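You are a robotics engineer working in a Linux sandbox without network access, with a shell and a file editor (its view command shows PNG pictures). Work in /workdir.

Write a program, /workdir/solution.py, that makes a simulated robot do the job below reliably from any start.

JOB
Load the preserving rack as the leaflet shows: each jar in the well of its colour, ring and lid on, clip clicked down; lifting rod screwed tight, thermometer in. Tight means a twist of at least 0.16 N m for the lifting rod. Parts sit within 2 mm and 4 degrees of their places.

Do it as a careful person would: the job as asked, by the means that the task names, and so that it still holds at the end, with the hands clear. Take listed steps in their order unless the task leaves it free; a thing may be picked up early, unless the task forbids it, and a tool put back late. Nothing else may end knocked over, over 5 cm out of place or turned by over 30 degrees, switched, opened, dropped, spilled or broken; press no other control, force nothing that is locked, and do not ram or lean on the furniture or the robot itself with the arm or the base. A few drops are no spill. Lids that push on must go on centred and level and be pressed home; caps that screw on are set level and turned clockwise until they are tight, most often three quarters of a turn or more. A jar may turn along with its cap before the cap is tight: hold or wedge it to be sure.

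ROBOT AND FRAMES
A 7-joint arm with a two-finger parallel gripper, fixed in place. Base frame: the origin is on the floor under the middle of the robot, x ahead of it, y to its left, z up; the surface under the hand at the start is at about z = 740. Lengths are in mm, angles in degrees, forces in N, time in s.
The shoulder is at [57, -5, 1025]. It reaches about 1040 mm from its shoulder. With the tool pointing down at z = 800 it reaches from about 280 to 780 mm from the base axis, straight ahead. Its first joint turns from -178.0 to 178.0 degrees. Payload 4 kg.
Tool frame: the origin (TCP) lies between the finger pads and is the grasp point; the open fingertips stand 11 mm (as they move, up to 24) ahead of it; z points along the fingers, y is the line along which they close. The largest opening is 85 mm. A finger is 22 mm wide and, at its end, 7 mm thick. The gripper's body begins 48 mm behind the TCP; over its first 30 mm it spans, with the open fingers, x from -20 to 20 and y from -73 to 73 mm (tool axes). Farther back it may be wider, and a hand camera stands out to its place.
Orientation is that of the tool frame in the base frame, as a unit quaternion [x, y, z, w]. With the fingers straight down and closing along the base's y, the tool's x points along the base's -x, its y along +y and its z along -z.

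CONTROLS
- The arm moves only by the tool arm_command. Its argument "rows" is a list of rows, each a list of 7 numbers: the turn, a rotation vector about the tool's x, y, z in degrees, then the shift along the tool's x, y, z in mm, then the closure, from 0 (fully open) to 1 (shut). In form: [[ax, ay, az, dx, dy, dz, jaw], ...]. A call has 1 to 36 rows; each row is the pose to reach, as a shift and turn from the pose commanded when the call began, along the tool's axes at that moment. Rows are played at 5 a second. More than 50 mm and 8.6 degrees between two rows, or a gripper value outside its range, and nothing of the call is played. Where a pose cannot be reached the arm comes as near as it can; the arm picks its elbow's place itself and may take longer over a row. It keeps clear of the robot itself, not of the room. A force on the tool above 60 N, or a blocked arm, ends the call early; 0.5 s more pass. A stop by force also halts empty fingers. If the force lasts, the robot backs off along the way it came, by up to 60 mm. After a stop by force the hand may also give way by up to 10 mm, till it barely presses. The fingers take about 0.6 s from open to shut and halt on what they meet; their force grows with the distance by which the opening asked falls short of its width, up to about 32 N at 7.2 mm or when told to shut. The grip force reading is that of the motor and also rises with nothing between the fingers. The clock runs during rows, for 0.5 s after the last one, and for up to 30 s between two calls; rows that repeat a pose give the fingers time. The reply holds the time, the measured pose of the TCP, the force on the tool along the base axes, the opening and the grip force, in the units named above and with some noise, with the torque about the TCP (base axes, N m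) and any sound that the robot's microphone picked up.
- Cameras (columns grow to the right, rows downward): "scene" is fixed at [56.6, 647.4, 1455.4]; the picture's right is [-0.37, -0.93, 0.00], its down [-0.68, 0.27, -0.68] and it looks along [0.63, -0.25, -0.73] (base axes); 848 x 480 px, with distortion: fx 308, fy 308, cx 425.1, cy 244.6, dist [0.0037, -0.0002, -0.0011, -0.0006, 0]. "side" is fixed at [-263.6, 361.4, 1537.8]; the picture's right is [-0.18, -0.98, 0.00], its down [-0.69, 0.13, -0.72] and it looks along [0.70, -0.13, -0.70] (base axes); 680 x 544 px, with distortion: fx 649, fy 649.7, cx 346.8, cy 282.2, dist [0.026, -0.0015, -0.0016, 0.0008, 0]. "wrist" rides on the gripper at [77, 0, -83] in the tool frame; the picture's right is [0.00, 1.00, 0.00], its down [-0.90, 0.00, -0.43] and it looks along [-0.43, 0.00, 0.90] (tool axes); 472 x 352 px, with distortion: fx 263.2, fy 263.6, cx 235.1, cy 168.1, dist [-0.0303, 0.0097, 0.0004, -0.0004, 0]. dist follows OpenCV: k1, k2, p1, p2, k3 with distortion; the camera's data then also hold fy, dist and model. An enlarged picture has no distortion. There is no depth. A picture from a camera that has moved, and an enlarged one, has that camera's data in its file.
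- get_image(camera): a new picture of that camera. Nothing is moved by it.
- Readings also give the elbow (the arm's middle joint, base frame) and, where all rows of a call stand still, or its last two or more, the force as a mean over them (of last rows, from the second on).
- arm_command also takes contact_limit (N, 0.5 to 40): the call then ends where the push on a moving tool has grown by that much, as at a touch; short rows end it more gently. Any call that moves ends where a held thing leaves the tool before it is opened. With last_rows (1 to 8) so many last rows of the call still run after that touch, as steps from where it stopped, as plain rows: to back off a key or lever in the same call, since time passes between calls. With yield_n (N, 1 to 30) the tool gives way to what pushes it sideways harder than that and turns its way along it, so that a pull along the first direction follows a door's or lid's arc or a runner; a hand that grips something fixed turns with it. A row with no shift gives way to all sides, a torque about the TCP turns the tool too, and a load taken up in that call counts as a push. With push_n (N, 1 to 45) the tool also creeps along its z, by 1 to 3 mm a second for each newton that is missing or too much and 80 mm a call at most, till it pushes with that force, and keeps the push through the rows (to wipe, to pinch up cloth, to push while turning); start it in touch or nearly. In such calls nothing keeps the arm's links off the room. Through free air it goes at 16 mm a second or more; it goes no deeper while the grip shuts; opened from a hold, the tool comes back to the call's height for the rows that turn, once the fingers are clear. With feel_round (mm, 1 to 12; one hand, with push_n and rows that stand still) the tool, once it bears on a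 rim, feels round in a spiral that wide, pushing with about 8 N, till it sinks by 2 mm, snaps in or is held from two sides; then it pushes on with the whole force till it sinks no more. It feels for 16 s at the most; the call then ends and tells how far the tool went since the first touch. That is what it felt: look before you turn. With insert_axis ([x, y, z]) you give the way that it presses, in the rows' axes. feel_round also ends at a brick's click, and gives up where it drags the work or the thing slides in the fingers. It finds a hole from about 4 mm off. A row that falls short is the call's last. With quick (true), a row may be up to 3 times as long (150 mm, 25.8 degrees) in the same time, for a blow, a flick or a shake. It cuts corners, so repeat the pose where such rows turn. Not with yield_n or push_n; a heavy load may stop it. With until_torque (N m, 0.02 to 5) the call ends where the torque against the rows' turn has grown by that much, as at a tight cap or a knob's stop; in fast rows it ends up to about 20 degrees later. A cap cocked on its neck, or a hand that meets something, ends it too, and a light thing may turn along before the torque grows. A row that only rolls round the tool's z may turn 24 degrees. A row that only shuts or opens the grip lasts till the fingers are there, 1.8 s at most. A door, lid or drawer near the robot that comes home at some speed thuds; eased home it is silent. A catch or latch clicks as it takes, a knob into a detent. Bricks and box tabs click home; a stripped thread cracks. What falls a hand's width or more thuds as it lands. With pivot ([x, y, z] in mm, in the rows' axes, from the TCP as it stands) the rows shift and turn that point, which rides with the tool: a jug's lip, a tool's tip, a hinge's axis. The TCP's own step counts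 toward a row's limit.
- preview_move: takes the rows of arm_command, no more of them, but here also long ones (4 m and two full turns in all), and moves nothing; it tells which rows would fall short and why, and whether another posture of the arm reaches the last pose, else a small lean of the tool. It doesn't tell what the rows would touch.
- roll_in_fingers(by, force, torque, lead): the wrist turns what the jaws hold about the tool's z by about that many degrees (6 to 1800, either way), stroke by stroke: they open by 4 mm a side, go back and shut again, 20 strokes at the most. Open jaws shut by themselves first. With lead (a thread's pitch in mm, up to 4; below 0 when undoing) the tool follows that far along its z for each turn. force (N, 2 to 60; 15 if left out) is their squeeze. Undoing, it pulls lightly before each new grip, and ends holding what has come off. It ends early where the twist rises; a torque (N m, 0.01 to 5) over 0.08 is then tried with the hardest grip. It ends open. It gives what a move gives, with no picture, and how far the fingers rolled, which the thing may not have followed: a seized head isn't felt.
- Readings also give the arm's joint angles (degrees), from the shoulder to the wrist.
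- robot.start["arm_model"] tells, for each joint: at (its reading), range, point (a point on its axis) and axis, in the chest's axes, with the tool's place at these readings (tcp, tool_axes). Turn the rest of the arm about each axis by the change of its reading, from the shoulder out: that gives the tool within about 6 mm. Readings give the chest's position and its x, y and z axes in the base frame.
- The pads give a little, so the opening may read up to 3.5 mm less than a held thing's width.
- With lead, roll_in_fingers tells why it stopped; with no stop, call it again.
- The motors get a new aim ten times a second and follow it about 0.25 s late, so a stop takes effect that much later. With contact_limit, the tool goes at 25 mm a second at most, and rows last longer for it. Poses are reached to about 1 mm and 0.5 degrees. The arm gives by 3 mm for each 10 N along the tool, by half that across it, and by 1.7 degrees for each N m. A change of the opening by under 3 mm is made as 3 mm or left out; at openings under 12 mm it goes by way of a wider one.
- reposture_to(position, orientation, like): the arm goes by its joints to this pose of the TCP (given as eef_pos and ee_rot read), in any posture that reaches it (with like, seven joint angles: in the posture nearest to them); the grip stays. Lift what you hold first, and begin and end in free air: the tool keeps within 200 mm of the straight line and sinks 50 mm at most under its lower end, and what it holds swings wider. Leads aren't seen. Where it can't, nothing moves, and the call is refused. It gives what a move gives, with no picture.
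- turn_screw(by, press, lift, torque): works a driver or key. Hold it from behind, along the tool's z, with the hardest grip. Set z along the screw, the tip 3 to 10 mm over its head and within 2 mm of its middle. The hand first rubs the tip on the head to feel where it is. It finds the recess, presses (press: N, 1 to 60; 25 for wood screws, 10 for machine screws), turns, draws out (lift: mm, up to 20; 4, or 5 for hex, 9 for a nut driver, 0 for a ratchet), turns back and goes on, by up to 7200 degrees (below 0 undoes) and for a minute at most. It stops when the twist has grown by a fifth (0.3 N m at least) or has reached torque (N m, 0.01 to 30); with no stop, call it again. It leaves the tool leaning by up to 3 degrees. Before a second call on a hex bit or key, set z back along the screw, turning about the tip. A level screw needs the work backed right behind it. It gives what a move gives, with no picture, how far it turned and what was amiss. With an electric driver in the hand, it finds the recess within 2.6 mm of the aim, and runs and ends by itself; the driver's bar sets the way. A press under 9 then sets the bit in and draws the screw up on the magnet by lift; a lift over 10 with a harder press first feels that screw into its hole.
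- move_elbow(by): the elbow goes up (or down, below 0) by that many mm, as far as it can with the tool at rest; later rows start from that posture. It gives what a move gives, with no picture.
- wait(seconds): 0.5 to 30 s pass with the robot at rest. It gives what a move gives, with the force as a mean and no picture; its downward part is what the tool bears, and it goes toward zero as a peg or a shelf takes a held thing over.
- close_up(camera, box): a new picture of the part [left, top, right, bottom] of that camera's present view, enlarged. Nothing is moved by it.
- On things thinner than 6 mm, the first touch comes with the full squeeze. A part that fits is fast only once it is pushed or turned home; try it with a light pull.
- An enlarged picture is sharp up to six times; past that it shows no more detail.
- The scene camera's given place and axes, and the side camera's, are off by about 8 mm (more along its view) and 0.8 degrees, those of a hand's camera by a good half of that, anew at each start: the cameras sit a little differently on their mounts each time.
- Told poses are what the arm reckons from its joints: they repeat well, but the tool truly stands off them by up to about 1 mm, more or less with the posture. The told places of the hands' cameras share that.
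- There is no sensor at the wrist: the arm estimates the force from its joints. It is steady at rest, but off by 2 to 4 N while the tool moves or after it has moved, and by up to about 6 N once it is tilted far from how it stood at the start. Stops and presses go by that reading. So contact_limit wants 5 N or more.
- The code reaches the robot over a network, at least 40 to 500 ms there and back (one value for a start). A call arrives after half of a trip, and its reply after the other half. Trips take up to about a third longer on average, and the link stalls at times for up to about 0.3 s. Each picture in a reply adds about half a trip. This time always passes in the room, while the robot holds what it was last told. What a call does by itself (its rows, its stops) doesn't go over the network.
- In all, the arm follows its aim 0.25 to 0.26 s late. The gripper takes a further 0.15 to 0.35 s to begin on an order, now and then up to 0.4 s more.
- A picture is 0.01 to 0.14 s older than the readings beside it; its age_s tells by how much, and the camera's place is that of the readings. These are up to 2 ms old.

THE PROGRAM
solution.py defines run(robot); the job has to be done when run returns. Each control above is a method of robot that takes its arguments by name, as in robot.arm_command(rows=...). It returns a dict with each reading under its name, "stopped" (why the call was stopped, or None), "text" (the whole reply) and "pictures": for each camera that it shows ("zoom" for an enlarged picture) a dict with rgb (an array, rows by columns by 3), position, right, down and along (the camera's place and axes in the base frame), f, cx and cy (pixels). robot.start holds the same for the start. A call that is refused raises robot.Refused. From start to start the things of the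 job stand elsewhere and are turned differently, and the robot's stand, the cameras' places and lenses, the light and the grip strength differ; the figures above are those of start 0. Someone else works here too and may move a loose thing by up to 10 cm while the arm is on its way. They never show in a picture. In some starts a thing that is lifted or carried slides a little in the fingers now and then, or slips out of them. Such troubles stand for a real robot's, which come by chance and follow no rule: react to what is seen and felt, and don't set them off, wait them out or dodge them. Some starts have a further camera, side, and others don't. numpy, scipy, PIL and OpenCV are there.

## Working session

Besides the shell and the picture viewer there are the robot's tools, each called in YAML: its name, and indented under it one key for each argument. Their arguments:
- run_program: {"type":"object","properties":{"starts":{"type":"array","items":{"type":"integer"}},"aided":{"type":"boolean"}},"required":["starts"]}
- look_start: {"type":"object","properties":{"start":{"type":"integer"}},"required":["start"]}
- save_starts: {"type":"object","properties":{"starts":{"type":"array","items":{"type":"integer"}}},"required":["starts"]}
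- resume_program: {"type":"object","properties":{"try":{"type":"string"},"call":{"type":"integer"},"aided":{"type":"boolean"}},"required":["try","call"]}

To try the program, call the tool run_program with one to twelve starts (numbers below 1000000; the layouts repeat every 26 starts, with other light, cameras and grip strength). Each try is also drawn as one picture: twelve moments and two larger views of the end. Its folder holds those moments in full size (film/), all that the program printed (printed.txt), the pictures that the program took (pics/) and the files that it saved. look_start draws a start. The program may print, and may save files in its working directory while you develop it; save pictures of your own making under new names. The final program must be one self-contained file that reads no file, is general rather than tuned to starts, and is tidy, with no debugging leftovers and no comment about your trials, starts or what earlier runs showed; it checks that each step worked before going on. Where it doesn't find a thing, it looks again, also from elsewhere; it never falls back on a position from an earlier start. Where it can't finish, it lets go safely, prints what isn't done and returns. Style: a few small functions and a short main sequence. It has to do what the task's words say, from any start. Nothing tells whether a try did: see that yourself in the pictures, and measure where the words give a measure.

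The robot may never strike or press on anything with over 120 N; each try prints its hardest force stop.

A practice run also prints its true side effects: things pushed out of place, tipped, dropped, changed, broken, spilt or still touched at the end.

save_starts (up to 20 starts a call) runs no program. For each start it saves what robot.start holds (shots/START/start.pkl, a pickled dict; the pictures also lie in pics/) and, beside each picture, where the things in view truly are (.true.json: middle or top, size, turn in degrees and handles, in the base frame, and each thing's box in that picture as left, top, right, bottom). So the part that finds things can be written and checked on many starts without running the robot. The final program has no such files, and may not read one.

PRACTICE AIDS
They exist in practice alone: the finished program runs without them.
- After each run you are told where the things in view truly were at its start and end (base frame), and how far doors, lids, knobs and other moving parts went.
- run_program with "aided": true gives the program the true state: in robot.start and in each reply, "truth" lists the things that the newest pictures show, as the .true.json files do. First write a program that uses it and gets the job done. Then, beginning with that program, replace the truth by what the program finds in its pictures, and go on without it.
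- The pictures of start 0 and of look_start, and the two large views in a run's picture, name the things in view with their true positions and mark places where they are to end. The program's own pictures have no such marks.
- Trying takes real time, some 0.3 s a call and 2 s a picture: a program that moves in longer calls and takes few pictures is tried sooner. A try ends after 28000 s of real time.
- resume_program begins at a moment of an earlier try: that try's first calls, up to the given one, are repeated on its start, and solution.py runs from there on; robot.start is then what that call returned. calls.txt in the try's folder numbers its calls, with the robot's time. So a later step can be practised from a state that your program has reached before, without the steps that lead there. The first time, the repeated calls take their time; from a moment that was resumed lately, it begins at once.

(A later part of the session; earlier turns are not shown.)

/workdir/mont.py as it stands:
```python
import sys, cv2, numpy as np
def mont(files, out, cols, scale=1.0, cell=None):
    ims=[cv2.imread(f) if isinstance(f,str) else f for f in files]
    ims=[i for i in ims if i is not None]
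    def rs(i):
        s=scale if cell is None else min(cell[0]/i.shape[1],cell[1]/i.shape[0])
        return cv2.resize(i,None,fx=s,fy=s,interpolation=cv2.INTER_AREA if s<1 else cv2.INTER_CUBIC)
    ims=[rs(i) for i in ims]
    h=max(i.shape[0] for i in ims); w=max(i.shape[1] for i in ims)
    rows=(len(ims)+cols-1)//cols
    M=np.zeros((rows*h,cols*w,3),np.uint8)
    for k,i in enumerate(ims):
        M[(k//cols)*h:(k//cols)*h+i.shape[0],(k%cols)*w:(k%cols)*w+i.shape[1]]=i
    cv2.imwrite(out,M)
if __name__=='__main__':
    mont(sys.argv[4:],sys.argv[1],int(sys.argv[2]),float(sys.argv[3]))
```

```bash
cd /workdir; cat src/g_job.py src/h_run.py
```

```text
# ---------------------------------------------------------------- getting hold of the parts

def stages(kind):
    """How a thing gets handier, the best first: by which grasps, into which rest, for which grasps next."""
    if kind is CLIP:
        ways = ((turning_clip_grasps, 0, hump_grasps), (any_grasps, 1, turning_clip_grasps),
                (any_grasps, 2, hump_grasps))
    elif kind is LID:
        ways = [(any_grasps, 0, lid_grasps)]
    elif kind is RING:
        ways = [(any_grasps, 0, tab_tip_grasps)]
    elif kind in STICKS:
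        ways = [(any_grasps, 0, head_grasps)]
    else:
        ways = (any_grasps, 0, jar_grasps), (any_grasps, 1, head_grasps)
    return [(grasps, kind.rests[rest], next_grasps) for grasps, rest, next_grasps in ways]


def lay_aside(bench, things):
    return any(move_one(bench, things, *stage) for stage in stages(things[0].kind))


def rake_in(bench, thing):
    """Draws a low thing over free table toward the robot; tells whether it could."""
    others = cKDTree(bench.obstacles(thing))
    for way in 80 * heading(radial(thing.place)[1] + np.array([180, 150, 210, 120, 240])):
        swept = np.vstack([thing.points + way * share for share in (0.25, 0.5, 0.75, 1)])
        if others.query(swept)[0].min() > 5 and bench.on_table(thing.place + 1.5 * way):
            choice = handiest(bench, [thing], lambda t: rake_grasps(t, way), lambda t: [shift(way) @ t.pose])
            if choice:
                hand = approach(bench, thing, choice[1])
                bench.arm.line(shift(way) @ hand, 8)
                bench.arm.line(backed(bench.arm.pose))
                survey(bench)
                return True
    return False


def make_room(bench, things):
    """Moves away what lies nearest to things that can't be taken, or else rakes one of them in."""
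    movable = *STICKS, LID, CLIP, *JARS.values()
    others = [t for kind in movable for t in bench.loose(kind) if t not in things]
    gaps = {t: min(cKDTree(t.points).query(thing.points)[0].min() for thing in things) for t in others}
    if not (any(gaps[t] < 90 and lay_aside(bench, [t]) for t in sorted(others, key=gaps.get))
            or any(t.kind in (CLIP, LID, *STICKS) and rake_in(bench, t) for t in things)):
        raise Trouble(f"no {things[0].kind.name} can be taken")


def way_out(bench, ring):
    """For a ring that lies in line on a pair of rails, the push that brings its tab out past their ends."""
    for board in bench.of(BOARD):
        local = inverse(board.pose) @ ring.pose
        (x, y, z), side = at(local), np.sign(local[0, 0])
        if abs(x) < RAIL_END - 35 and abs(abs(y) - 42.5) < 4 and abs(z - 15) < 3 and abs(local[0, 0]) > 0.98:
            return board.pose[:3, 0] * 1.025 * ((RAIL_END - 22) * side - x)
    return None


def slide_ring(bench, rings):
    """Pushes the foremost ring along its rails, or else lays one aside; tells whether it could."""
    arm, in_line = bench.arm, [ring for ring in rings if way_out(bench, ring) is not None]
    foremost = sorted(in_line, key=lambda ring: np.linalg.norm(way_out(bench, ring)))[:1]
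    choice = handiest(bench, foremost, lambda ring: push_grasps(ring, way_out(bench, ring)),
                      lambda ring: [shift(way_out(bench, ring)) @ ring.pose])
    if not choice:
        return lay_aside(bench, rings)
    ring, board = choice[0], bench.of(BOARD)[0]
    hand, way = approach(bench, ring, choice[1]), way_out(bench, ring)
    if way is None:
        raise Trouble("the ring has left its rails")
    arm.line(shift(way + 4 * unit(way)) @ hand, 8)
    arm.nudge(-3 * unit(way))
    arm.line(backed(arm.pose))
    ring.pose = shift(way) @ ring.pose
    views = bench.look(board.place, 130, 300)
    for thing in (board, *in_line) if views else ():
        thing.pose, thing.views = fit(thing.kind, thing.pose, views).pose, views
    return True


def fetch(bench, kind, grasps_of, target, prepare=lay_aside):
    """Takes a thing in a grasp that can deliver it, first of all one that lies astray on the rack."""
    for _ in range(6):
        likely = [thing for thing in bench.loose(kind) if thing.match > 0.5]
        things = bench.on_rack(likely) or likely or bench.loose(kind)
        if not things:
            raise Trouble(f"no {kind.name} was found")
        choice = handiest(bench, things, grasps_of, lambda thing: [target])
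        if choice:
            take(bench, *choice[:2])
            return choice[0]
        if not prepare(bench, things):
            make_room(bench, things)
    raise Trouble(f"no {kind.name} can be taken")


def deliver(bench, target, height=45):
    """Carries the thing over its place on the rack and tells the pose to lower it to."""
    target = bring(bench, [target], height)
    if not holds(bench.arm, bench.held[1]):
        raise Trouble(f"the {bench.held[0].kind.name} has slid in the fingers")
    check_rack(bench)
    return target


# ---------------------------------------------------------------- the steps of the job

def confirm(bench, thing, target, slack):
    """Looks whether a thing that was let go sits right."""
    look_again(bench, thing, slack)
    tilt, high = between(thing.pose[:3, 2], Z), thing.place[2] - target[2, 3]
    if apart(thing.place, at(target)) > 3.5 or tilt > 5 or abs(high) > 4.5:
        raise Trouble(f"the {thing.kind.name} does not sit right")
    return thing


def in_well(bench, colour, height, angle=0.0):
    return bench.rack @ flat(WELL_CIRCLE * heading(WELLS[colour]) + Z * (7 + height), angle)


def seat_jar(bench, colour):
    jar = fetch(bench, JARS[colour], jar_grasps, in_well(bench, colour, 0))
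    target = deliver(bench, in_well(bench, colour, 0))
    feel_in(bench, target, 16)
    let_go(bench, target)
    return jar


def seat_ring(bench, colour):
    def grasps_of(ring):
        return tab_grasps(ring) + (tab_tip_grasps(ring) if way_out(bench, ring) is None else [])

    arm, target = bench.arm, in_well(bench, colour, 56, 0 if colour in ("purple", "yellow") else 180)
    ring = fetch(bench, RING, grasps_of, target, slide_ring)
    deliver(bench, target)
    if not regauge(bench, 5, (4, 0.4, 3, 0.7, 5, 0.7)):
        raise Trouble("the ring is not in the fingers")
    for height in (22, 11, 0.8):
        arm.line(raised(target @ inverse(arm.load.pose), height), 5)
    let_go(bench)
    return confirm(bench, ring, target, (3, 3, 2, 3, 3, 5))


def feel_top(bench, lid):
    """Touches the middle of a lid with the shut fingertips; they meet it too early unless it is on."""
    grasps = [grasp_of(lid, pinch(lid.place + Z * 12, facing, 0, 0), 0, 0, shallow=True) for facing in ROUND]
    for _, grasp in ranked_grasps(bench, lid, grasps)[:1]:
        approach(bench, lid, grasp)
        bench.arm.line(backed(bench.arm.pose))


def seat_lid(bench, colour):
    lid = fetch(bench, LID, lid_grasps, in_well(bench, colour, 58))
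    target = deliver(bench, in_well(bench, colour, 58))
    high = lower(bench, target, 10)
    if high > 11 or not bench.arm.is_holding:
        raise Trouble("the lid does not go on")
    bench.arm.nudge(-Z * 4)
    bench.arm.nudge(Z * 3)
    let_go(bench, settled(bench, target))
    confirm(bench, lid, target, (3, 3, 0, 0, 0, 0))
    if abs(high) > 2.5:
        feel_top(bench, lid)
    return lid


def press_down(arm, place, snaps):
    """Presses straight down in steps till one more snap is heard, or the force grows too high."""
    free = arm.reading["force"][2]
    for _ in range(12):
        if arm.snaps == snaps and arm.reading["force"][2] - free < 34:
            arm.nudge((place - at(arm.pose)) * [0.7, 0.7, 0] - Z * 3.5)
    arm.nudge(Z * max(arm.reading["force"][2] - 3, 0) * 0.55)


def seat_clip(bench, colour):
    clip = fetch(bench, CLIP, hump_grasps, in_well(bench, colour, 63, 90))
    target = deliver(bench, in_well(bench, colour, 63, 90), 55)
    arm, snaps = bench.arm, bench.arm.snaps
    if lower(bench, target, 26) > 12:
        raise Trouble("the clip does not go over the lid")
    press_down(arm, at(target @ inverse(arm.load.pose)), snaps)
    if arm.snaps == snaps:
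        raise Trouble("the clip did not click")
    let_go(bench, target)
    return clip


def gauge_tip(bench, near):
    """Finds where the tip of the upright stick is, by touching bare table and looking at it there."""
    arm, stick = bench.arm, bench.held[0]
    spots = sorted(free_spots(bench, stick)[:6], key=lambda spot: apart(spot, near))
    high = lower(bench, bring(bench, [shift(spot - Z * stick.bounds[0, 2]) for spot in spots], 25))
    arm.load.pose = arm.load.pose @ shift(-Z * high)
    arm.nudge(Z * 12)
    if not regauge(bench, 9, (0, 0.3, 0, 0.5, 5, 0.5), rod_tip if stick.kind is ROD else thermometer_tip):
        raise Trouble(f"the {stick.kind.name} is not upright in the fingers")


def insert_stick(bench, kind):
    """Takes a stick by its head, turns it upright and stands it in its hole."""
    arm, target, depth = bench.arm, bench.in_hole(kind), HOLES[kind][1]
    stick = fetch(bench, kind, head_grasps, target)
    gauge_tip(bench, at(target))
    target = deliver(bench, target, depth + 20)
    feel_in(bench, target, depth)
    arm.nudge(-Z * 3)
    arm.grip(bench.held[1].opening)
    arm.grip(0)
    if not holds(arm, bench.held[1]):
        raise Trouble(f"the {kind.name} did not stay upright")
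    let_go(bench, target)
    return stick


def screw_tight(bench, rod):
    arm, hand = bench.arm, tool(rod.place + Z * 6, radial(rod.place)[1])
    arm.opening = 50
    arm.travel(backed(hand), bench.obstacles())
    arm.line(raised(hand, 25))
    arm.line(hand, contact_limit=8)
    for _ in range(6):
        reply = arm.call("roll_in_fingers", by=720, force=15, torque=0.25, lead=1.5)
        tight = "rose to the torque" in reply["text"]
        if tight or arm.width < 20:
            break
    if arm.width < 20:
        bench.forget(rod, rod.place)
    arm.grip(50)
    arm.line(backed(arm.pose))
    if not tight:
        raise Trouble("the rod did not come tight")


def seat_rod(bench):
    standing = [rod for rod in bench.loose(ROD) if is_upright(rod)]
    rod = standing[0] if standing else insert_stick(bench, ROD)
    screw_tight(bench, rod)
    return rod


def seat_thermometer(bench):
    return insert_stick(bench, THERMOMETER)


def steps():
    """The steps in the leaflet's order."""
    closing, others = (seat_ring, seat_lid, seat_clip), ("green", "purple", "yellow")
    return ([(seat_jar, colour) for colour in WELLS] + [(step, "orange") for step in closing]
            + [(step, colour) for step in closing for colour in others] + [(seat_rod,), (seat_thermometer,)])


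# ---------------------------------------------------------------- the main sequence

def empty_hand(bench):
    """Draws the hand up and puts back what it still holds."""
    arm = bench.arm
    arm.nudge(Z * np.clip(TABLE + 170 - arm.pose[2, 3], 0, 70), step=10)
    if bench.held and arm.is_holding:
        set_down(bench, [bench.held[0].pose])
    elif bench.held:
        bench.forget(bench.held[0], at(arm.pose))
        arm.load = bench.held = None


def withdraw(bench):
    """Leaves the hand empty and clear; a thing that can't be put back is lowered where it is."""
    arm = bench.arm
    with contextlib.suppress(Trouble, arm.robot.Refused):
        empty_hand(bench)
    if bench.held:
        arm.nudge(Z * (TABLE - arm.pose[2, 3]), contact_limit=6)
        let_go(bench)
    arm.straighten(bench.obstacles())


def recover(bench):
    """After any trouble, and at first: frees the hand and looks over the table."""
    if not bench.surveyed:
        empty_hand(bench)
        survey(bench)


def undone(bench):
    return [step for step in steps() if all(thing.seated != step for thing in bench.things)]


def advance(bench):
    """Does the first step that is not done, with new tries after any trouble; tells whether it could."""
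    bench.tried = []
    for tries in range(10):
        try:
            recover(bench)
            seat, *details = undone(bench)[0]
            seat(bench, *details).seated = (seat, *details)
            return True
        except (Trouble, bench.arm.robot.Refused) as trouble:
            print(f"Trouble: {trouble}")
            bench.surveyed &= isinstance(trouble, Misfit) and tries % 3 < 2
    return False


def run(robot):
    bench = Bench(robot)
    for _ in range(2 * len(steps())):
        if not (undone(bench) and advance(bench)):
            break
    withdraw(bench)
    for seat, *colour in undone(bench):
        print("Not done:", *colour, seat.__name__.removeprefix("seat_"))
```

```bash
cd /workdir; cat src/c_parts.py
```

```text
# ---------------------------------------------------------------- shapes of the things
# An edge is a row of 12 numbers: point, tangent, a direction to the outside, and the tint
# (weights of log red, green and blue) in which the inside stands out from the outside.

LIGHT = np.array([0.5, 0.4, 0.1])
WARM = np.array([0.7, 0.0, -0.7])
PALE = np.array([0.9, 0.2, -0.5])
BLACK = -0.35 * LIGHT
SHADE = np.array([0.1, -0.2, -0.9])
RED = np.array([0.7, -0.7, 0.0])
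COLOURS = {"purple": np.array([0.6, -0.78, 0.18]), "green": np.array([0.25, 0.55, -0.8]),
           "orange": np.array([0.65, 0.11, -0.76]), "yellow": np.array([0.46, 0.35, -0.81])}
BLUE = np.array([-0.18, 0.0, 0.18])
WELLS = {"purple": 45, "green": 135, "orange": 225, "yellow": 315}
WELL_CIRCLE, TUBE = 66.5, np.array([88.0, 0.0, 52.0])
RAIL_END = 95.0
CLIP_HALF = [(11, 19), (16, 9), (27, 9), (28.7, 6.5), (28.7, -10.5), (27.3, -14.2), (30.7, -18.8)]
CLIP_LINE = np.array([(-x, 0, z) for x, z in CLIP_HALF[::-1]] + [(x, 0, z) for x, z in CLIP_HALF])


def edges(points, tangents, outward, tint):
    return np.hstack(np.broadcast_arrays(points, tangents, outward, tint)).astype(float)


def circle(centre, radius, tint, count=32, side=1):
    out = heading(np.arange(count) * 360 / count)
    return edges(centre + radius * out, np.cross(Z, out), side * out, tint)


def band(centre, inner, outer, tint, count=32):
    return np.vstack([circle(centre, outer, tint, count), circle(centre, inner, tint, count, -1)])


def segment(a, b, outward, tint, count):
    a, b = np.array(a, float), np.array(b, float)
    return edges(a + np.outer((np.arange(count) + 0.5) / count, b - a), unit(b - a), outward, tint)


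def rectangle(length, width, z, tint, count=10):
    ends = [np.array([x * length / 2, y * width / 2, z]) for x, y in ((1, 1), (-1, 1), (-1, -1), (1, -1))]
    return np.vstack([segment(a, b, unit(np.cross(b - a, Z)), tint, count)
                      for a, b in zip(ends, ends[1:] + ends[:1])])


def flanks(eye, radius, low, high, tint, count):
    """The two sides of a cylinder round z as seen from the eye."""
    spread = np.degrees(np.arccos(min(1.0, radius / np.hypot(*eye[:2]))))
    sides = heading(bearing(eye) + np.array([spread, -spread]))
    return np.vstack([segment(radius * s + Z * low, radius * s + Z * high, s, tint, count) for s in sides])


def rim(eye, radius, z, facing, tint, count=32):
    """The part of a cylinder's end that lies on its outline; `facing` is 1 at the top, else -1."""
    e = circle(Z * z, radius, tint, count)
    sight = eye - e[:, :3]
    keep = ((sight * e[:, 6:9]).sum(1) > 0) != (sight[:, 2] * facing > 0)
    e[:, 6:9] += facing * Z
    return e[keep]


def jar_outline(eye, tint):
    """The coloured part; from the side also the glass mouth, which tells one end from the other."""
    parts = [rim(eye, 24.5, 47, 1, tint), rim(eye, 24.4, 3.5, -1, tint)]
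    if np.hypot(*eye[:2]) > 0.15 * abs(eye[2]) + 24:
        parts.append(flanks(eye, 24.5, 3.5, 47, tint, 5))
    if np.hypot(*eye[:2]) > 1.7 * abs(eye[2] - 32):
        parts.append(rim(eye, 22, 64, 1, 1.5 * WARM, 16))
    return np.vstack(parts)


def ring_outline(eye):
    ring = band(Z, 22.5, 26.6, RED)
    tab = [segment((28, y, 1), (36, y, 1), Y * y, 1.1 * RED, 4) for y in (-6, 6)]
    return np.vstack([ring[ring[:, 0] < 25.8], *tab, segment((36.5, -6, 1), (36.5, 6, 1), X, 1.1 * RED, 4)])


def lid_outline(eye):
    return np.vstack([circle(Z * 12, 26.6, LIGHT), circle(Z * 12, 23.4, 1.01 * LIGHT, side=-1)])


def clip_outline(eye):
    """From its side a clip shows its bright cut edge, from above the outline of its strip."""
    parts = []
    for a, b in zip(CLIP_LINE, CLIP_LINE[1:]):
        normal, count = unit(np.cross(b - a, Y)), int(np.linalg.norm(b - a) / 5) + 1
        for s in (1, -1):
            if abs(eye[1]) > abs(eye[2]):
                offset = Y * 8 * np.sign(eye[1]) + 0.6 * s * normal
                parts.append(segment(a + offset, b + offset, s * normal, LIGHT, count))
            elif normal @ unit(eye - a) * np.sign(eye[2]) > 0.3 and min(a[2], b[2]) > -11:
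                parts.append(segment(a + Y * 8 * s, b + Y * 8 * s, Y * s, PALE, 2 * count))
    for s in (1, -1):
        if abs(eye[1]) < abs(eye[2]):
            x, z = (30.7, -18.8) if eye[0] * s > 40 or eye[2] < 0 else (28.3, 8)
            parts.append(segment((x * s, -7, z), (x * s, 7, z), X * s, PALE, 8))
    return np.vstack(parts)


def rod_outline(eye):
    """From above, a standing rod shows only its knob."""
    if eye[2] > 2 * np.hypot(*eye[:2]):
        return circle(Z * 3, 15.4, BLACK)
    return np.vstack([flanks(eye, 3.7, -118, -18, PALE, 20), flanks(eye, 15.4, -7, 8, BLACK, 4),
                      rim(eye, 12.5, 13, 1, BLACK), rim(eye, 3, -125, -1, PALE, 8)])


def thermometer_outline(eye):
    return np.vstack([flanks(eye, 2.75, -98, -22, PALE, 18), flanks(eye, 19.3, -3, 4, WARM, 4),
                      rim(eye, 19.3, 6.5, 1, WARM), rim(eye, 1, -107.5, -1, PALE, 8)])


def rod_tip(eye):
    """Held upright over the table, the rod shows its dark shaft and its brass thread."""
    return np.vstack([flanks(eye, 3.7, -110, -65, SHADE, 12), rim(eye, 3.7, -112, -1, -WARM, 16),
                      flanks(eye, 3.7, -123, -113, WARM, 4), rim(eye, 3.5, -125, -1, WARM, 16)])


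def thermometer_tip(eye):
    return np.vstack([flanks(eye, 2.75, -100, -48, SHADE, 14), rim(eye, 1.2, -108.5, -1, 1.1 * SHADE, 12)])


def rack_outline(eye):
    wells = [band(WELL_CIRCLE * heading(WELLS[c]) + Z * 18, 25.5, 31, COLOURS[c], 12) for c in WELLS]
    return np.vstack([*wells, circle(Z * 7, 105, PALE, 24)])


def rack_marks(eye):
    """The rack's dark holes, which show its place more sharply than its wells do."""
    outer = [97.1 * heading(a) for a in range(0, 360, 10)]
    inner = [25 * heading(a) for a in range(0, 360, 45)]
    return np.vstack([circle(p + Z * 7, 2, -LIGHT, 6) for p in outer + inner])


def leaflet_outline(eye):
    sides = [segment((0, 211 * s, 2), (20, 211 * s, 37), Y * s, PALE, 6) for s in (1, -1)]
    return np.vstack([segment((0, -211, 2), (0, 211, 2), -X, PALE, 30), *sides])


def grid(corner, *sides, pitch=5.0):
    """Points over the line, face or block that the sides span."""
    spans = [np.outer(np.linspace(0, 1, int(np.linalg.norm(s) / pitch) + 2), s) for s in sides]
    return np.array([corner + sum(p) for p in itertools.product(*spans)])


def drum(centre, radius, low, high):
    """Points over the side and the ends of a cylinder."""
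    rings = [(radius, z) for z in np.linspace(low, high, int((high - low) / 6) + 2)]
    rings += [(r, z) for r in np.arange(radius - 8, 0, -8) for z in (low, high)]
    return np.vstack([circle(centre + Z * z, r, Z, int(r * 1.3) + 4)[:, :3] for r, z in rings])


@dataclass
class Pinch:
    """Where the fingers can close on a thing, in its own frame."""
    place: np.ndarray
    across: np.ndarray
    width: float
    depth: float                        # how far below the place the fingertips go
    room: float                         # how much wider the fingers open
    cost: float = 0.0


@dataclass(eq=False)
class Kind:
    """What a kind of thing looks like, how it may lie on the table and where it can be held."""
    name: str
    outline: callable
    body: np.ndarray
    rests: tuple = (np.eye(4),)
    turns: range = range(1)             # the headings that a search tries
    pitch: float = 1.0                  # the search's grid
    probe: tuple = (1.5, 2.0)           # how far inside and outside of an edge it compares
    colours: tuple = ("grey",)
    twins: range = range(1)             # turns about its z that leave it the same
    sure: float = 0.68                  # the match from which it counts as found at first sight
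    pinches: list = ()

    def headings(self, rest):
        return range(1) if self.twins is ROUND and rest[2, 2] > 0.9 else self.turns


def stick_pinches(head, shaft):
    """Best near the head, where the weight is; at need over the corners of the head."""
    return ([Pinch(O, X, head, 6, 12, 1), Pinch(O, X, head, 3.5, 9, 3)]
            + [Pinch(O, unit(X + Z * skew), head + 1, 5, 13, 6) for skew in (0.3, -0.3)]
            + [Pinch(-Z * down, X, shaft, depth, 2 * depth, cost)
               for down, depth, cost in ((30, 6, 0), (48, 6, 1.5), (70, 6, 3), (27, 4, 3), (92, 4, 6))])


def clip_pinches():
    """Across the legs, between a corner and the far foot, across the strip, and through a shoulder."""
    foot = CLIP_LINE[0]
    return ([Pinch(Z * 2, X, 60, 6.3, room, cost) for room, cost in ((16, 0), (8, 1))]
            + [Pinch((c + foot) / 2, unit(c - foot), np.linalg.norm(c - foot) + 1, 6.3, 13, 3)
               for c in (np.array([28.2, 0, 8]), np.array([11, 0, 19]))]
            + [Pinch(place, Y, 16, 6, 10, 2) for place in (Z * 15, X * 28 - Z * 9)]
            + [Pinch(np.array([17.5, 0, 11.5]), unit(X * 10 + Z * 16), 10, 6.3, 8, 3)])


ROUND = range(0, 360, 15)
STICK = dict(turns=range(0, 360, 3), pitch=1.5, probe=(2.7, 3), twins=ROUND)
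PLANK = dict(turns=range(0, 180, 4), pitch=3.0, probe=(5, 6), colours=("orange", "yellow"))
JARS = {c: Kind(f"{c} jar", lambda eye, c=c: jar_outline(eye, 0.85 * COLOURS[c] + 0.15 * WARM),
                np.vstack([drum(O, 25, 0, 50), drum(O, 27, 50, 56), drum(O, 22.5, 56, 64)]),
                rests=(np.eye(4), shift(Z * 25.2) @ turn(Y * 88)), turns=range(0, 360, 10), pitch=2.5,
                probe=(11, 7), colours=(c,), twins=ROUND, sure=0.5,
                pinches=[Pinch(Z * z, X, 53, 10, room, cost)
                         for z, room, cost in ((46, 20, 0), (30, 20, 0.5), (46, 10, 1), (30, 10, 1.5))])
        for c in WELLS}
RING = Kind("ring", ring_outline,
            np.vstack([circle(Z, 26.6, Z)[:, :3], grid(X * 27 - Y * 6, X * 9.5, Y * 12)]),
            rests=(np.eye(4), shift(Z * 15)), turns=range(0, 360, 10), pitch=1.25,
            colours=("orange", "purple"),
            pinches=[Pinch(X * 39, Y, 11, -1.8, 8)]
            + [Pinch(24.5 * way, way, 5, -1.8, 9, 2) for way in heading(np.arange(60, 301, 30))])
LID = Kind("lid", lid_outline, drum(O, 27, 0, 12), twins=ROUND,
           pinches=[Pinch(Z * 6, X, 53.5, 3.5, room, cost) for room, cost in ((16.5, 0), (8.5, 1))])
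CLIP = Kind("clip", clip_outline,
            np.vstack([grid(a - Y * 8, b - a, Y * 16, pitch=6) for a, b in zip(CLIP_LINE, CLIP_LINE[1:])]),
            rests=(shift(Z * 19), shift(Z * 8) @ turn(X * 90), shift(Z * 19.5) @ turn(X * 180)),
            turns=range(0, 360, 4), probe=(0.6, 2.2), twins=range(0, 360, 180), pinches=clip_pinches())
ROD = Kind("lifting rod", rod_outline, np.vstack([drum(O, 4, -125, -14), drum(O, 15.5, -14, 13)]),
           rests=(shift(Z * 15.8) @ turn(Y * 84.5),), pinches=stick_pinches(31, 8), **STICK)
THERMOMETER = Kind("thermometer", thermometer_outline,
                   np.vstack([drum(O, 3, -107.5, -6), drum(O, 21, -6, 6)]),
                   rests=(shift(Z * 20.6) @ turn(Y * 80),), pinches=stick_pinches(42, 6), **STICK)
STICKS = ROD, THERMOMETER
HOLES = {ROD: (Z * 26, 6), THERMOMETER: (TUBE, 45)}          # a stick's hole in the rack: mouth and depth
RACK = Kind("rack", rack_outline,
            np.vstack([drum(O, 105, 6, 7), drum(O, 10.5, 7, 26), drum(TUBE * [1, 1, 0], 7, 7, 52)]
                      + [circle(WELL_CIRCLE * heading(a) + Z * 23, 30, Z)[:, :3] for a in WELLS.values()]),
            turns=range(0, 360, 4), pitch=2.0, probe=(2.5, 4), colours=("grey", *COLOURS))
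BOARD = Kind("ring board", lambda eye: rectangle(192, 152, 3, WARM),
             np.vstack([grid(np.array([-96, -76, 6]), X * 192, Y * 152, pitch=7)]
                       + [grid(np.array([-RAIL_END, y - 2.75, 15]), X * 2 * RAIL_END, Y * 5.5, pitch=6)
                          for y in (-55, -30, 30, 55)]), **PLANK)
STAND = Kind("stand", lambda eye: rectangle(140, 80, 3, WARM),
             np.vstack([grid(np.array([-70, -40, 6]), X * 140, Y * 80), drum(X * 30, 16, 6, 40),
                        drum(-X * 30, 16, 6, 40)]), **PLANK)
LEAFLET = Kind("leaflet", leaflet_outline,
               np.vstack([grid(-Y * 212, Y * 424, np.array([152, 0, 274]), pitch=9),
                          grid(-Y * 212 + Z * 3, Y * 424, X * 165, pitch=12)]),
               turns=range(-90, 120, 2), pitch=4.0, probe=(5, 8))


@dataclass(eq=False)
class Thing:
    kind: Kind
    pose: np.ndarray
    match: float = 1.0                  # the share of its edges that the pictures bear out
    views: list = field(default_factory=list)
    seated: tuple = ()                  # the step by which it came onto the rack

    @property
    def place(self):
        return at(self.pose)

    @property
    def points(self):
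        return carry(self.pose, self.kind.body)

    @property
    def bounds(self):
        return np.array([self.kind.body.min(0), self.kind.body.max(0)])
```

```bash
cd /workdir; cat src/d_see.py src/e_bench.py
```

```text
# ---------------------------------------------------------------- seeing

LEVEL, FREE = (20, 20, 0, 0, 0, 10), (20, 20, 4, 4, 4, 10)      # how freely a fit shifts and turns a thing


def camera_pose(picture):
    pose = shift(picture["position"])
    pose[:3, :3] = np.transpose([picture[axis] for axis in ("right", "down", "along")])
    return pose


class View:
    """An undistorted picture in log colours, blank where the fingers hide the scene."""

    def __init__(self, picture, hand, opening, correction):
        self.told = camera_pose(picture)
        self.pose = self.told @ correction
        self.focal, self.middle = picture["f"], np.array([picture["cx"], picture["cy"]])
        self.colours = np.log(cv2.GaussianBlur(np.float32(picture["rgb"]), (0, 0), 0.6) + 12)
        for box in corners(hand_boxes(opening)[:4]):
            for side in (1, -1):
                self.hide(carry(hand, box * [1, side, 1]))

    @property
    def eye(self):
        return at(self.pose)

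    def project(self, points):
        local = (points - self.eye) @ self.pose[:3, :3]
        return local[..., :2] / np.maximum(local[..., 2:], 1) * self.focal + self.middle

    def hide(self, points):
        outline = cv2.convexHull(np.int32(self.project(points).clip(-20000, 20000)))
        cv2.fillConvexPoly(self.colours, outline, [np.nan] * 3)

    def sample(self, points):
        """Colours at a two-dimensional array of points."""
        return cv2.remap(self.colours, np.float32(self.project(points)), None, cv2.INTER_LINEAR,
                         borderValue=[np.nan] * 3)

    def ground(self, pixels, height):
        rays = np.c_[(pixels - self.middle) / self.focal, np.ones(len(pixels))] @ self.pose[:3, :3].T
        return self.eye + rays * (height - self.eye[2]) / np.minimum(rays[:, 2:], -0.3)

    def field(self, height, pitch):
        """A level grid of points that covers the picture."""
        rows, columns = self.colours.shape[:2]
        seen = self.ground(np.array([(0, 0), (columns, 0), (0, rows), (columns, rows)]), height)
        xs, ys = (np.arange(seen[:, i].min(), seen[:, i].max(), pitch) for i in (0, 1))
        return np.stack(np.broadcast_arrays(xs[None], ys[:, None], height), -1)


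def placed_edges(outline, pose, eye):
    """Points, outward directions square to the line of sight, and tints of a thing's edges."""
    e = outline(carry(inverse(pose), eye))
    points, tangents, outward = carry(pose, e[:, :3]), e[:, 3:6] @ pose[:3, :3].T, e[:, 6:9] @ pose[:3, :3].T
    normals = unit(np.cross(tangents, points - eye))
    return points, normals * np.sign((normals * outward).sum(1, keepdims=True)), e[:, 9:]


def edge_offsets(view, outline, pose, reach, lenient=False):
    """For each edge point in view: how far out and how plainly the picture has that edge.

    A lenient look takes any change of colour for an edge, whatever the thing lies on.
    """
    points, normals, tints = placed_edges(outline, pose, view.eye)
    pixel = np.linalg.norm(at(pose) - view.eye) / view.focal
    gap = max(0.9 * pixel, reach / 6, 0.3)
    count = int(np.ceil(3 * max(reach, 2 * pixel) / gap))
    steps = np.arange(-count - 3, count + 4) * gap / 3
    profile = view.sample(points[:, None] + steps[:, None] * normals[:, None])
    change, steps = profile[:, :-6] - profile[:, 6:], steps[3:-3]
    contrast = (change * tints[:, None]).sum(2)
    if lenient:
        contrast = np.maximum(contrast, 0.3 * np.linalg.norm(change, axis=2))
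    seen = np.isfinite(contrast).all(1)
    contrast = contrast[seen]
    best = (np.tanh(2 * contrast) * (1 - 0.4 * (steps / steps[-1]) ** 2) + 0.5 * contrast).argmax(1)
    peak = np.maximum(contrast - 0.7 * contrast[np.arange(len(best)), best, None], 0)
    peak *= abs(steps - steps[best, None]) < 1.1 * gap
    offsets = ((peak + 1e-9) * steps).sum(1) / (peak + 1e-9).sum(1)
    plain = np.clip(contrast[np.arange(len(best)), best] / 0.12 - 0.25, 0, 1)
    return points[seen], normals[seen], offsets, plain, np.full(len(best), pixel), tints[seen, 0]


def motion_rows(frame, points, normals):
    """How each edge moves outward with a shift along and a turn about the frame's axes."""
    levers = np.radians(np.cross(points - at(frame), normals))
    return np.hstack([normals @ frame[:3, :3], levers @ frame[:3, :3]])


def robust_step(rows, offsets, weights, slack, scale):
    rows = rows * slack
    step = np.zeros(rows.shape[1])
    for _ in range(6):
        w = weights / (1 + ((rows @ step - offsets) / scale) ** 2) / scale ** 2
        step = np.linalg.solve(rows.T @ (rows * w[:, None]) + 4 * np.eye(len(step)), rows.T @ (w * offsets))
    return step * slack


def small_move(step):
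    return shift(step[:3]) @ turn(step[3:6])


def level_frame(pose):
    """Upright axes at a thing, x along its length."""
    along = pose[:3, 0] if abs(pose[2, 0]) < 0.7 else pose[:3, 2]
    return flat(at(pose), bearing(along))


def fit(kind, pose, views, reach=5.0, slack=LEVEL, frame=None, outline=None, lenient=False):
    """The thing drawn onto its edges in the views. Blur may swell the edges by about a pixel."""
    slack, outline = np.r_[slack, 0.5], outline or kind.outline
    for reach in (reach, reach, *np.geomspace(reach, min(reach, 1.5), 4)):
        found = [edge_offsets(view, outline, pose, reach, lenient) for view in views]
        points, normals, offsets, plain, pixel, groups = map(np.concatenate, zip(*found))
        axes = level_frame(pose) if frame is None else frame
        rows, tolerance = np.c_[motion_rows(axes, points, normals), pixel], 0.4 + 0.7 * pixel
        step = robust_step(rows, offsets, plain, slack, np.maximum(tolerance / 2, reach / 3))
        pose = axes @ small_move(step) @ inverse(axes) @ pose
    step[6] = max(step[6], -0.4)
    agree = plain * (abs(rows @ step - offsets) < tolerance)
    names, counts = np.unique(outline(carry(inverse(pose), views[0].eye))[:, 9], return_counts=True)
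    shares = [agree[groups == n].sum() / max((groups == n).sum(), 0.6 * c) for n, c in zip(names, counts)]
    return Thing(kind, pose, np.prod(shares) ** (1 / len(shares)), views)


def colour_names(thing):
    """The names that fit the colour just inside the thing's upper edges."""
    samples = [np.full(3, np.nan)]
    for view in thing.views:
        points, normals, _ = placed_edges(thing.kind.outline, thing.pose, view.eye)
        inside = (points - thing.kind.probe[0] * normals)[points[:, 2] > np.median(points[:, 2]) - 3]
        samples += [c - c.mean() for c in view.sample(inside[None])[0]]
    hue = np.nanmedian(samples, 0) if np.isfinite(samples).any() else O
    nearest = min(COLOURS, key=lambda c: between(hue, COLOURS[c]))
    return {name for name, fits in (("grey", np.linalg.norm(hue) < 0.34),
                                    (nearest, hue @ COLOURS[nearest] > 0.15)) if fits}


def tint_levels(colours, tint, pad):
    """The colours in one tint as bytes, twice: with what is unseen as darkest, and as lightest."""
    level = np.pad((colours @ tint - 4 * sum(tint)) * 40 + 128, pad, constant_values=np.nan).clip(1, 254)
    return np.uint8(np.nan_to_num(level, nan=0)), np.uint8(np.nan_to_num(level, nan=255))


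def heading_scores(kind, rest, colours, points, normals, tints):
    """For each heading, how well the edges fit at each place of a colour map, from 0 to 100."""
    height, width = colours.shape[:2]
    pad, cap = int((np.hypot(*points.T[:2]).max() + 10) / kind.pitch), 9
    levels = {tint: tint_levels(colours, tint, pad) for tint in set(map(tuple, tints))}
    for angle in kind.headings(rest):
        inner, outer = (np.int32((carry(turn(Z * angle), points + d * normals)[:, :2] / kind.pitch).round())
                        + pad for d in (-kind.probe[0], kind.probe[1]))
        total = np.zeros((height, width), np.uint16)
        for (ax, ay), (bx, by), tint in zip(inner, outer, map(tuple, tints)):
            step = cv2.subtract(levels[tint][0][ay:ay + height, ax:ax + width],
                                levels[tint][1][by:by + height, bx:bx + width])
            total += cv2.threshold(step, cap, cap, cv2.THRESH_TRUNC)[1]
        yield angle, cv2.convertScaleAbs(total, alpha=100 / cap / len(points))


def guesses(kind, rest, view, count):
    """The likeliest poses of a kind of thing in one view, by trying all places and headings."""
    whole = placed_edges(kind.outline, rest, Z * 1e4 + X)
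    keep = np.linspace(0, len(whole[0]) - 1, min(len(whole[0]), 56)).astype(int)
    points, normals, tints = (part[keep] for part in whole)
    places = view.field(TABLE + np.median(points[:, 2]), kind.pitch)
    best, angles = np.zeros(places.shape[:2], np.uint8), np.zeros(places.shape[:2], np.int16)
    for angle, scores in heading_scores(kind, rest, view.sample(places), points, normals, tints):
        angles[scores > best] = angle
        best = cv2.max(best, scores)
    found = []
    for _ in range(count):
        _, score, _, (x, y) = cv2.minMaxLoc(best)
        if score > 45:
            found.append((score, flat(places[y, x] * [1, 1, 0] + Z * TABLE, angles[y, x]) @ rest))
        cv2.circle(best, (x, y), int(18 / kind.pitch), 0, -1)
    return found


def calibrate(rack, views):
    """The true seat of the hand camera, as a correction, and the rack's pose along with it."""
    pose, correction = rack.pose, np.eye(4)
    slack = np.array([10, 10, 0, 0, 0, 3, 5, 5, 5, 1, 1, 1])
    for outline, reach in [(rack_outline, r) for r in (10, 10, 6, 3, 2)] + [(rack_marks, 1.2)] * 3:
        found = [edge_offsets(view, outline, pose, reach) for view in views]
        rows = [np.hstack([motion_rows(pose, points, normals), -motion_rows(view.pose, points, normals)])
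                for view, (points, normals, *_) in zip(views, found)]
        _, _, offsets, plain, *_ = map(np.concatenate, zip(*found))
        step = robust_step(np.vstack(rows), offsets, plain, slack, reach / 3)
        pose, correction = pose @ small_move(step), correction @ small_move(step[6:])
        for view in views:
            view.pose = view.told @ correction
    return correction, Thing(RACK, pose, np.mean(plain * (abs(offsets) < 1)))


def colour_cast(views):
    """How the colour of the table, the bluest thing in the views, differs from its plain blue."""
    colours = np.vstack([view.colours[::8, ::8].reshape(-1, 3) for view in views])
    table = np.median(colours[colours @ WARM < np.nanpercentile(colours @ WARM, 35)], 0)
    return table - table.mean() - BLUE


def table_outline(views, known=None):
    """The convex outline of the blue table top, as far as it is known and seen."""
    points = [] if known is None else [known[:, 0]]
    for view in views:
        blue = cv2.erode(np.uint8(view.colours @ WARM < -0.14), np.ones((7, 7)))
        points.append(view.ground(np.argwhere(blue[::4, ::4])[:, ::-1] * 4, TABLE)[:, :2])
    return cv2.convexHull(np.float32(np.vstack(points)))


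def depth_in(outline, place):
    return cv2.pointPolygonTest(outline, (float(place[0]), float(place[1])), True)


def seeing(views, place):
    return [v for v in views if np.isfinite(v.sample(place[None, None])).all()]


def locate(kind, views, allowed, count, astray=False, lifts=(0,), likely=()):
    """The allowed things of a kind that the views show, the best first.

    Things that are astray may lie askew on top of others, and so be lifted.
    """
    rests = [shift(Z * lift) @ rest for lift in lifts for rest in kind.rests]
    hints = [g for view in views for rest in rests for g in guesses(kind, rest, view, count + 2)]
    tried, found = [], []
    for pose in [*likely, *(pose for _, pose in sorted(hints, key=lambda g: -g[0]))]:
        is_new = not any(np.allclose(pose, p, rtol=0, atol=[0.2, 0.2, 0.2, 4]) for p in tried)
        if len(tried) < 10 * (count + len(rests)) and is_new and allowed(Thing(kind, pose)):
            tried.append(pose)
            level = fit(kind, pose, seeing(views, at(pose)) or views, 2 * kind.pitch + 3)
            found.append(level)
            for lenient, doubt in ((False, 0.05), (True, 0.15)) if astray and level.match < 0.85 else ():
                found.append(fit(kind, pose, level.views, 2 * kind.pitch + 3, FREE, lenient=lenient))
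                found[-1].match -= doubt
    things = []
    for thing in sorted(found, key=lambda t: -t.match):
        if (all(apart(thing.place, t.place) > 25 for t in things) and allowed(thing)
                and colour_names(thing) & set(kind.colours)):
            things.append(thing)
    return things


# ---------------------------------------------------------------- the workplace

STOCK = {**dict.fromkeys([BOARD, STAND, *JARS.values(), ROD, THERMOMETER], 1), RING: 4, LID: 4, CLIP: 4}
SIGHT = 14.5                            # the camera's clearest line of sight, from the tool's z


class Bench:
    """The arm, its camera, and what is known of the things on the table."""

    def __init__(self, robot):
        self.arm = Arm(robot)
        self.lens = robot.start["pictures"]["wrist"]
        self.mount = inverse(self.arm.pose) @ camera_pose(self.lens)
        self.correction, self.cast = np.eye(4), O
        self.table, self.things = None, []
        self.held = None                # the thing in the fingers, and the grasp
        self.tried = []                 # the poses in which the hand came for things in this step
        self.lost = {}                  # for each kind, where one was last lost
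        self.sweeps = 0
        self.surveyed = self.rack_known = False

    def of(self, kind):
        return [t for t in self.things if t.kind is kind]

    def loose(self, kind):
        return [t for t in self.of(kind) if not t.seated]

    def lacks(self, kind):
        return STOCK[kind] - len(self.of(kind))

    def forget(self, thing, place):
        self.things.remove(thing)
        self.lost[thing.kind] = place * [1, 1, 0] + Z * TABLE

    @property
    def rack(self):
        return self.of(RACK)[0].pose

    def in_hole(self, stick):
        mouth, depth = HOLES[stick]
        return self.rack @ shift(mouth - Z * (depth + stick.body[:, 2].min()))

    def on_rack(self, things):
        return [t for t in things if t.kind in STOCK and apart(t.place, at(self.rack)) < 100]

    def on_table(self, place):
        """Whether a loose thing could be there."""
        x, y, _ = carry(inverse(self.of(LEAFLET)[0].pose), place)
        return depth_in(self.table, place) > 0 and not (x > 0 and abs(y) < 205)

    def obstacles(self, *but):
        return np.vstack([np.empty((0, 3))] + [t.points for t in self.things if t not in but])

    def picture(self, points, margin=10):
        """An enlarged wrist picture that takes in the points, once the arm is at rest."""
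        self.arm.call("wait", seconds=0.5)
        local = carry(inverse(self.arm.pose @ self.mount @ self.correction), points)
        pixels = local[:, :2] / local[:, 2:].clip(30) * self.lens["f"] + [self.lens["cx"], self.lens["cy"]]
        size = np.array(self.lens["rgb"].shape[1::-1])
        margin = margin * self.lens["f"] / local[:, 2].clip(30).mean()
        low = (pixels.min(0) - margin).clip(0, size - 60)
        high = (pixels.max(0) + margin).clip(low + 60, size)
        reply = self.arm.robot.close_up(camera="wrist", box=[int(v) for v in (*low, *high)])
        view = View(reply["pictures"]["zoom"], self.arm.pose, self.arm.width, self.correction)
        view.colours -= self.cast
        return view

    def look(self, place, radius, distance=410, side=0.0, slant=None, offset=O):
        """Moves the camera over a place and takes a picture; none where it can't get there."""
        reach, angle = radial(place + offset)
        slant = np.clip((reach - 620) / 14, 0, 35) if slant is None else slant
        pose = tool(O, angle + side, slant + SIGHT)
        sight = heading(angle + side) * np.sin(np.radians(slant)) - Z * np.cos(np.radians(slant))
        obstacles = self.obstacles()
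        for farther in (0, 25, 50, 75):
            goal = shift(place + offset - (distance + farther) * sight - at(pose @ self.mount)) @ pose
            path = self.arm.plan(goal, obstacles) if self.arm.room(goal, obstacles) > 22 else None
            if path:
                return [] if self.arm.follow(path) else [self.picture(circle(place, radius, Z)[:, :3], 0)]
        return []


def find_table(bench):
    angles = sorted(range(-60, 101, 40), reverse=bool(radial(at(bench.arm.pose))[1] > 20))
    views = [v for a in angles for v in bench.look(polar(660, a, TABLE), 600, 455, slant=20)]
    if not views:
        raise Trouble("the table was not seen")
    bench.cast = colour_cast(views)
    for view in views:
        view.colours -= bench.cast
    bench.table = table_outline(views)


def sweep(bench):
    """Close views that cover the table within the arm's reach, from other places each time.

    The far ones are taken from over the leaflet's height; the nearest wind up the shoulder.
    """
    views, stagger = [], bench.sweeps * 0.38 % 1
    bench.sweeps += 1
    for i, reach in enumerate(np.array([330, 510, 690, 860]) + 60 * stagger):
        step = np.degrees(200 / reach)
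        for angle in np.arange(step * stagger - 90, 120, step)[::(-1) ** i]:
            if depth_in(bench.table, polar(reach, angle, TABLE)) > -45:
                views += bench.look(polar(reach, angle, TABLE), 175, 410 + max(reach - 700, 0) / 4)
        if i == 0:
            bench.arm.straighten(bench.obstacles())
    bench.table = table_outline(views, bench.table)
    return views


def find_fixture(bench, kind, views, depth, askance=180):
    """The one thing of a kind that stands `depth` from the table's edge and faces the robot well enough."""
    def is_possible(thing):
        turned = wrap(bearing(thing.pose[:3, 0]) - radial(thing.place)[1])
        return depth_in(bench.table, thing.place) > depth and abs(turned) <= askance

    found = locate(kind, views, is_possible, 1, likely=[t.pose for t in bench.of(kind)]) or bench.of(kind)
    if not found:
        raise Trouble(f"the {kind.name} was not found")
    return found[0]


def find_leaflet(bench, views):
    leaflet = find_fixture(bench, LEAFLET, views, 100, 60)
    bench.things = [t for t in bench.things if t.kind is not LEAFLET] + [leaflet]


def find_rack(bench, views):
    """Finds the rack, and sets the camera true by it."""
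    rack, load = find_fixture(bench, RACK, views, 80), [thing for thing in bench.things if thing.seated]
    middle, across = rack.place + Z * 10, heading(radial(rack.place)[1] + 90)
    close = [v for s in (-150, 150) for v in bench.look(middle, 110, 330, offset=across * s)]
    for distance, side, slant in ((300, 90, 10), (230, 120, -SIGHT), (230, 0, -SIGHT), (230, -120, -SIGHT),
                                  (300, -90, 10)):
        close += bench.look(middle, 110, distance, side, slant)
    for view, thing in itertools.product(close, load):
        view.hide(carry(rack.pose @ inverse(bench.rack), thing.points))
    correction, rack = calibrate(rack, close)
    if rack.match < 0.4:
        raise Trouble("the rack was not seen clearly")
    for thing in load:
        thing.pose = rack.pose @ inverse(bench.rack) @ thing.pose
    for view in views:
        view.pose = view.told @ correction
    bench.things = [t for t in bench.things if t.kind is not RACK] + [rack]
    bench.correction, bench.rack_known = correction, True


def check_rack(bench):
    """Sees by its holes whether the rack still stands where it did."""
    view = bench.picture(bench.of(RACK)[0].points, 0)
    for thing in bench.on_rack(bench.things):
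        view.hide(thing.points)
    view.hide(carry(bench.arm.pose, bench.arm.load.points))
    plain = edge_offsets(view, rack_marks, bench.rack, 1.5)[3]
    if len(plain) > 40 and plain.mean() < 0.2:
        bench.rack_known = False
        raise Trouble("the rack has moved")


def check_load(bench):
    """Sees whether the rings and lids that nothing holds down are still on their jars."""
    load = [thing for thing in bench.things if thing.seated]
    for thing in load:
        top = max((t for t in load if apart(t.place, thing.place) < 20), key=lambda t: t.place[2])
        views = bench.look(thing.place, 45, 250) if thing is top and thing.kind in (RING, LID) else []
        if views and fit(thing.kind, thing.pose, views).match < 0.2:
            bench.forget(thing, thing.place)


def add_things(bench, kinds, views, again, lifts=(0,)):
    """Adds what the views show of missing things, the clearest first; a repeated search is less choosy."""
    plates = cKDTree(np.vstack([t.points[:, :2] for kind in (RACK, BOARD, STAND) for t in bench.of(kind)]))

    def is_possible(thing):
        alike = bench.of(ROD) + bench.of(THERMOMETER) if thing.kind in STICKS else bench.of(thing.kind)
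        ground = TABLE + 6.5 * (plates.query(thing.points[:, :2])[0] < 5)
        return (bench.on_table(thing.place) and all(apart(thing.place, t.place) > 25 for t in alike)
                and np.mean(thing.points[:, 2] < ground - 4) < 0.1)

    found = []
    for kind in filter(bench.lacks, kinds):
        astray = kind in STICKS or (again > 0 and kind not in (BOARD, STAND))
        likely = [bench.in_hole(kind)] if kind in STICKS else []
        found += locate(kind, views, is_possible, bench.lacks(kind), astray, lifts, likely)
    for thing in sorted(found, key=lambda t: -t.match):
        if thing.match > thing.kind.sure - 0.1 * again and bench.lacks(thing.kind) and is_possible(thing):
            bench.things.append(thing)


def search_near(bench, kind, place, again):
    """Looks closely, from over a place and from round it, for a thing that was lost there."""
    offsets = O, *(120 * heading(radial(place)[1] + np.arange(0, 360, 90) + 30 * again))
    views = [view for offset in offsets for view in bench.look(place, 150, 350, offset=offset)]
    add_things(bench, [kind], views, again + 1, (0, 9, 20, 40, 68))


def survey(bench):
    """Finds the table and the rack where they are not known, and all that is not yet on the rack."""
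    bench.arm.straighten(bench.obstacles())
    if bench.table is None:
        find_table(bench)
    views = sweep(bench)
    if not bench.rack_known:
        find_leaflet(bench, views)
        find_rack(bench, views)
    find_leaflet(bench, views)
    check_load(bench)
    placed = [thing for thing in bench.on_rack(bench.things) if not thing.views]
    bench.things = bench.of(RACK) + bench.of(LEAFLET) + placed
    for again in range(3):
        views = sweep(bench) if again else views
        for view in views:
            view.hide(bench.of(LEAFLET)[0].points)
        add_things(bench, (BOARD, STAND), views, again)
        add_things(bench, STOCK, views, again)
        for kind in filter(bench.lacks, bench.lost):
            search_near(bench, kind, bench.lost[kind], again)
        if not any(map(bench.lacks, STOCK)):
            break
    bench.surveyed = True
```

```bash
cd /workdir; cat mk.sh smoke.sh t25.py t34.py dev.py; ls runs | tail -30
```

```text
#!/bin/bash
cd /workdir; cat src/[a-h]_*.py > lib.py; cat lib.py "$@" > solution.py
#!/bin/bash
mkdir -p /workdir/tmp/sm; cd /workdir/tmp/sm; rm -f log.txt; PYTHONPATH=/workdir:$PYTHONPATH python - <<'P'
import solution as S,mock,pickle
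S.RESUME=pickle.load(open('/workdir/tmp/s12.pkl','rb')); S.FIRST,S.LAST=0,1
class M(mock.Mock):
    def close_up(s,**k): raise KeyError('smoke ok')
S.run(M(12,S))
P
"lists definitions that are used nowhere else, and long lines"
import re,glob,ast
s=''.join(open(f).read() for f in sorted(glob.glob('src/[a-h]_*.py')))
t=ast.parse(s)
names=[n.name for n in ast.walk(t) if isinstance(n,(ast.FunctionDef,ast.ClassDef))]+[x.id for n in t.body if isinstance(n,ast.Assign) for y in n.targets for x in ast.walk(y) if isinstance(x,ast.Name)]
for n in names:
    if len(re.findall(r'\b'+n+r'\b',s))<2: print('unused',n)
for i,l in enumerate(s.split('\n')):
    if len(l)>110: print(len(l),l)
print(sorted([(n.end_lineno-n.lineno+1,n.name) for n in ast.walk(t) if isinstance(n,ast.FunctionDef)])[-12:])
"t34.py RUN...: first minus last film frame, to see fixtures that moved"
import sys,glob,cv2,numpy as np
from mont import mont
ims=[]
for r in sys.argv[1:]:
    f=sorted(glob.glob(r+'/film/*.png')); a,b=(cv2.imread(x) for x in (f[0],f[-1]))
    g=lambda x:cv2.cvtColor(x,cv2.COLOR_BGR2GRAY)
    im=cv2.merge([g(a),g(a),g(b)]); im=cv2.resize(im,(480,272),interpolation=cv2.INTER_AREA)
    cv2.putText(im,r[5:],(5,18),0,.6,(0,255,255),2); ims.append(im)
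mont(ims,'tmp/m.png',4,1)
"dev.py [RUN STEP] [LAST]: builds solution.py for a whole try or for a resume"
import sys,os,pickle,glob,base64,zlib
a=sys.argv[1:]; last=int(a.pop()) if len(a)%2 else 99
os.system('./mk.sh src/x_dev.py src/x_run.py')
with open('solution.py','a') as f:
    if a:
        d=glob.glob(f'runs/{a[0]}*')[0]; s=pickle.load(open(d+'/states.pkl','rb'))[int(a[1])]
        s['lost']=eval(os.environ.get('LOST','[]')); f.write(f"import base64\nRESUME=pickle.loads(base64.b64decode({base64.b64encode(pickle.dumps(s))}))\nFIRST,LAST={a[1]},{last}\n"); print('resume',os.path.basename(d),'call',s['call'])
    else: f.write(f'RESUME=None\nFIRST,LAST=0,{last}\n')
038_start56
038_start57
038_start58
038_start59
038_start60
039_start54
040_start61
040_start62
040_start63
040_start64
040_start65
040_start66
040_start67
040_start68
040_start69
040_start70
040_start71
040_start72
041_start73
041_start74
041_start75
041_start76
041_start77
041_start78
041_start79
041_start80
041_start81
041_start87
041_start95
041_start97
```

```bash
cd /workdir; ls; ls tmp | head -80; ls runs/041_start73 runs/041_start73/film; ls runs/041_start73/pics | head -20
```

```text
cal0.py
dev.py
dl.py
drops.py
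ed.py
g1.py
g2.py
g3.py
geo.py
head.txt
kin0.py
lay.py
lg.sh
lib.py
log.txt
mk.sh
mock.py
mont.py
pics
runs
sh.py
shots
showlog.py
slides.py
smoke.sh
solution.py
src
src_v25
src_v31
src_v32
src_v34
src_v37
src_v39
src_v40
start0
t1.py
t10.py
t11.py
t12.py
t13.py
t14.py
t15.py
t16.py
t17.py
t18.py
t19.py
t2.py
t20.py
t21.py
t22.py
t23.py
t24.py
t25.py
t26.py
t27.py
t28.py
t29.py
t3.py
t30.py
t31.py
t32.py
t33.py
t34.py
t35.py
t36.py
t4.py
t5.py
t6.py
t7.py
t8.py
t9.py
tmp
top.py
vz.py
xlib.py
xp.py
a.png
a.txt
b.txt
cal0.npy
d1.txt
d2.txt
log.pkl
log.txt
m.png
m1.png
m2.png
o1.txt
s12.pkl
sm
t.py
runs/041_start73:
calls.txt
film
film.png
log.pkl
log.txt
pics
printed.txt
solution.py
state.pkl
states.pkl

runs/041_start73/film:
00_0s.png
01_47s.png
02_85s.png
03_135s.png
04_245s.png
05_379s.png
06_553s.png
07_765s.png
08_944s.png
09_1171s.png
10_1371s.png
11_1685s.png
000_scene.json
000_scene.png
000_side.json
000_side.png
000_wrist.json
000_wrist.png
010_zoom.json
010_zoom.png
015_zoom.json
015_zoom.png
019_zoom.json
019_zoom.png
024_zoom.json
024_zoom.png
029_zoom.json
029_zoom.png
033_zoom.json
033_zoom.png
038_zoom.json
038_zoom.png
```

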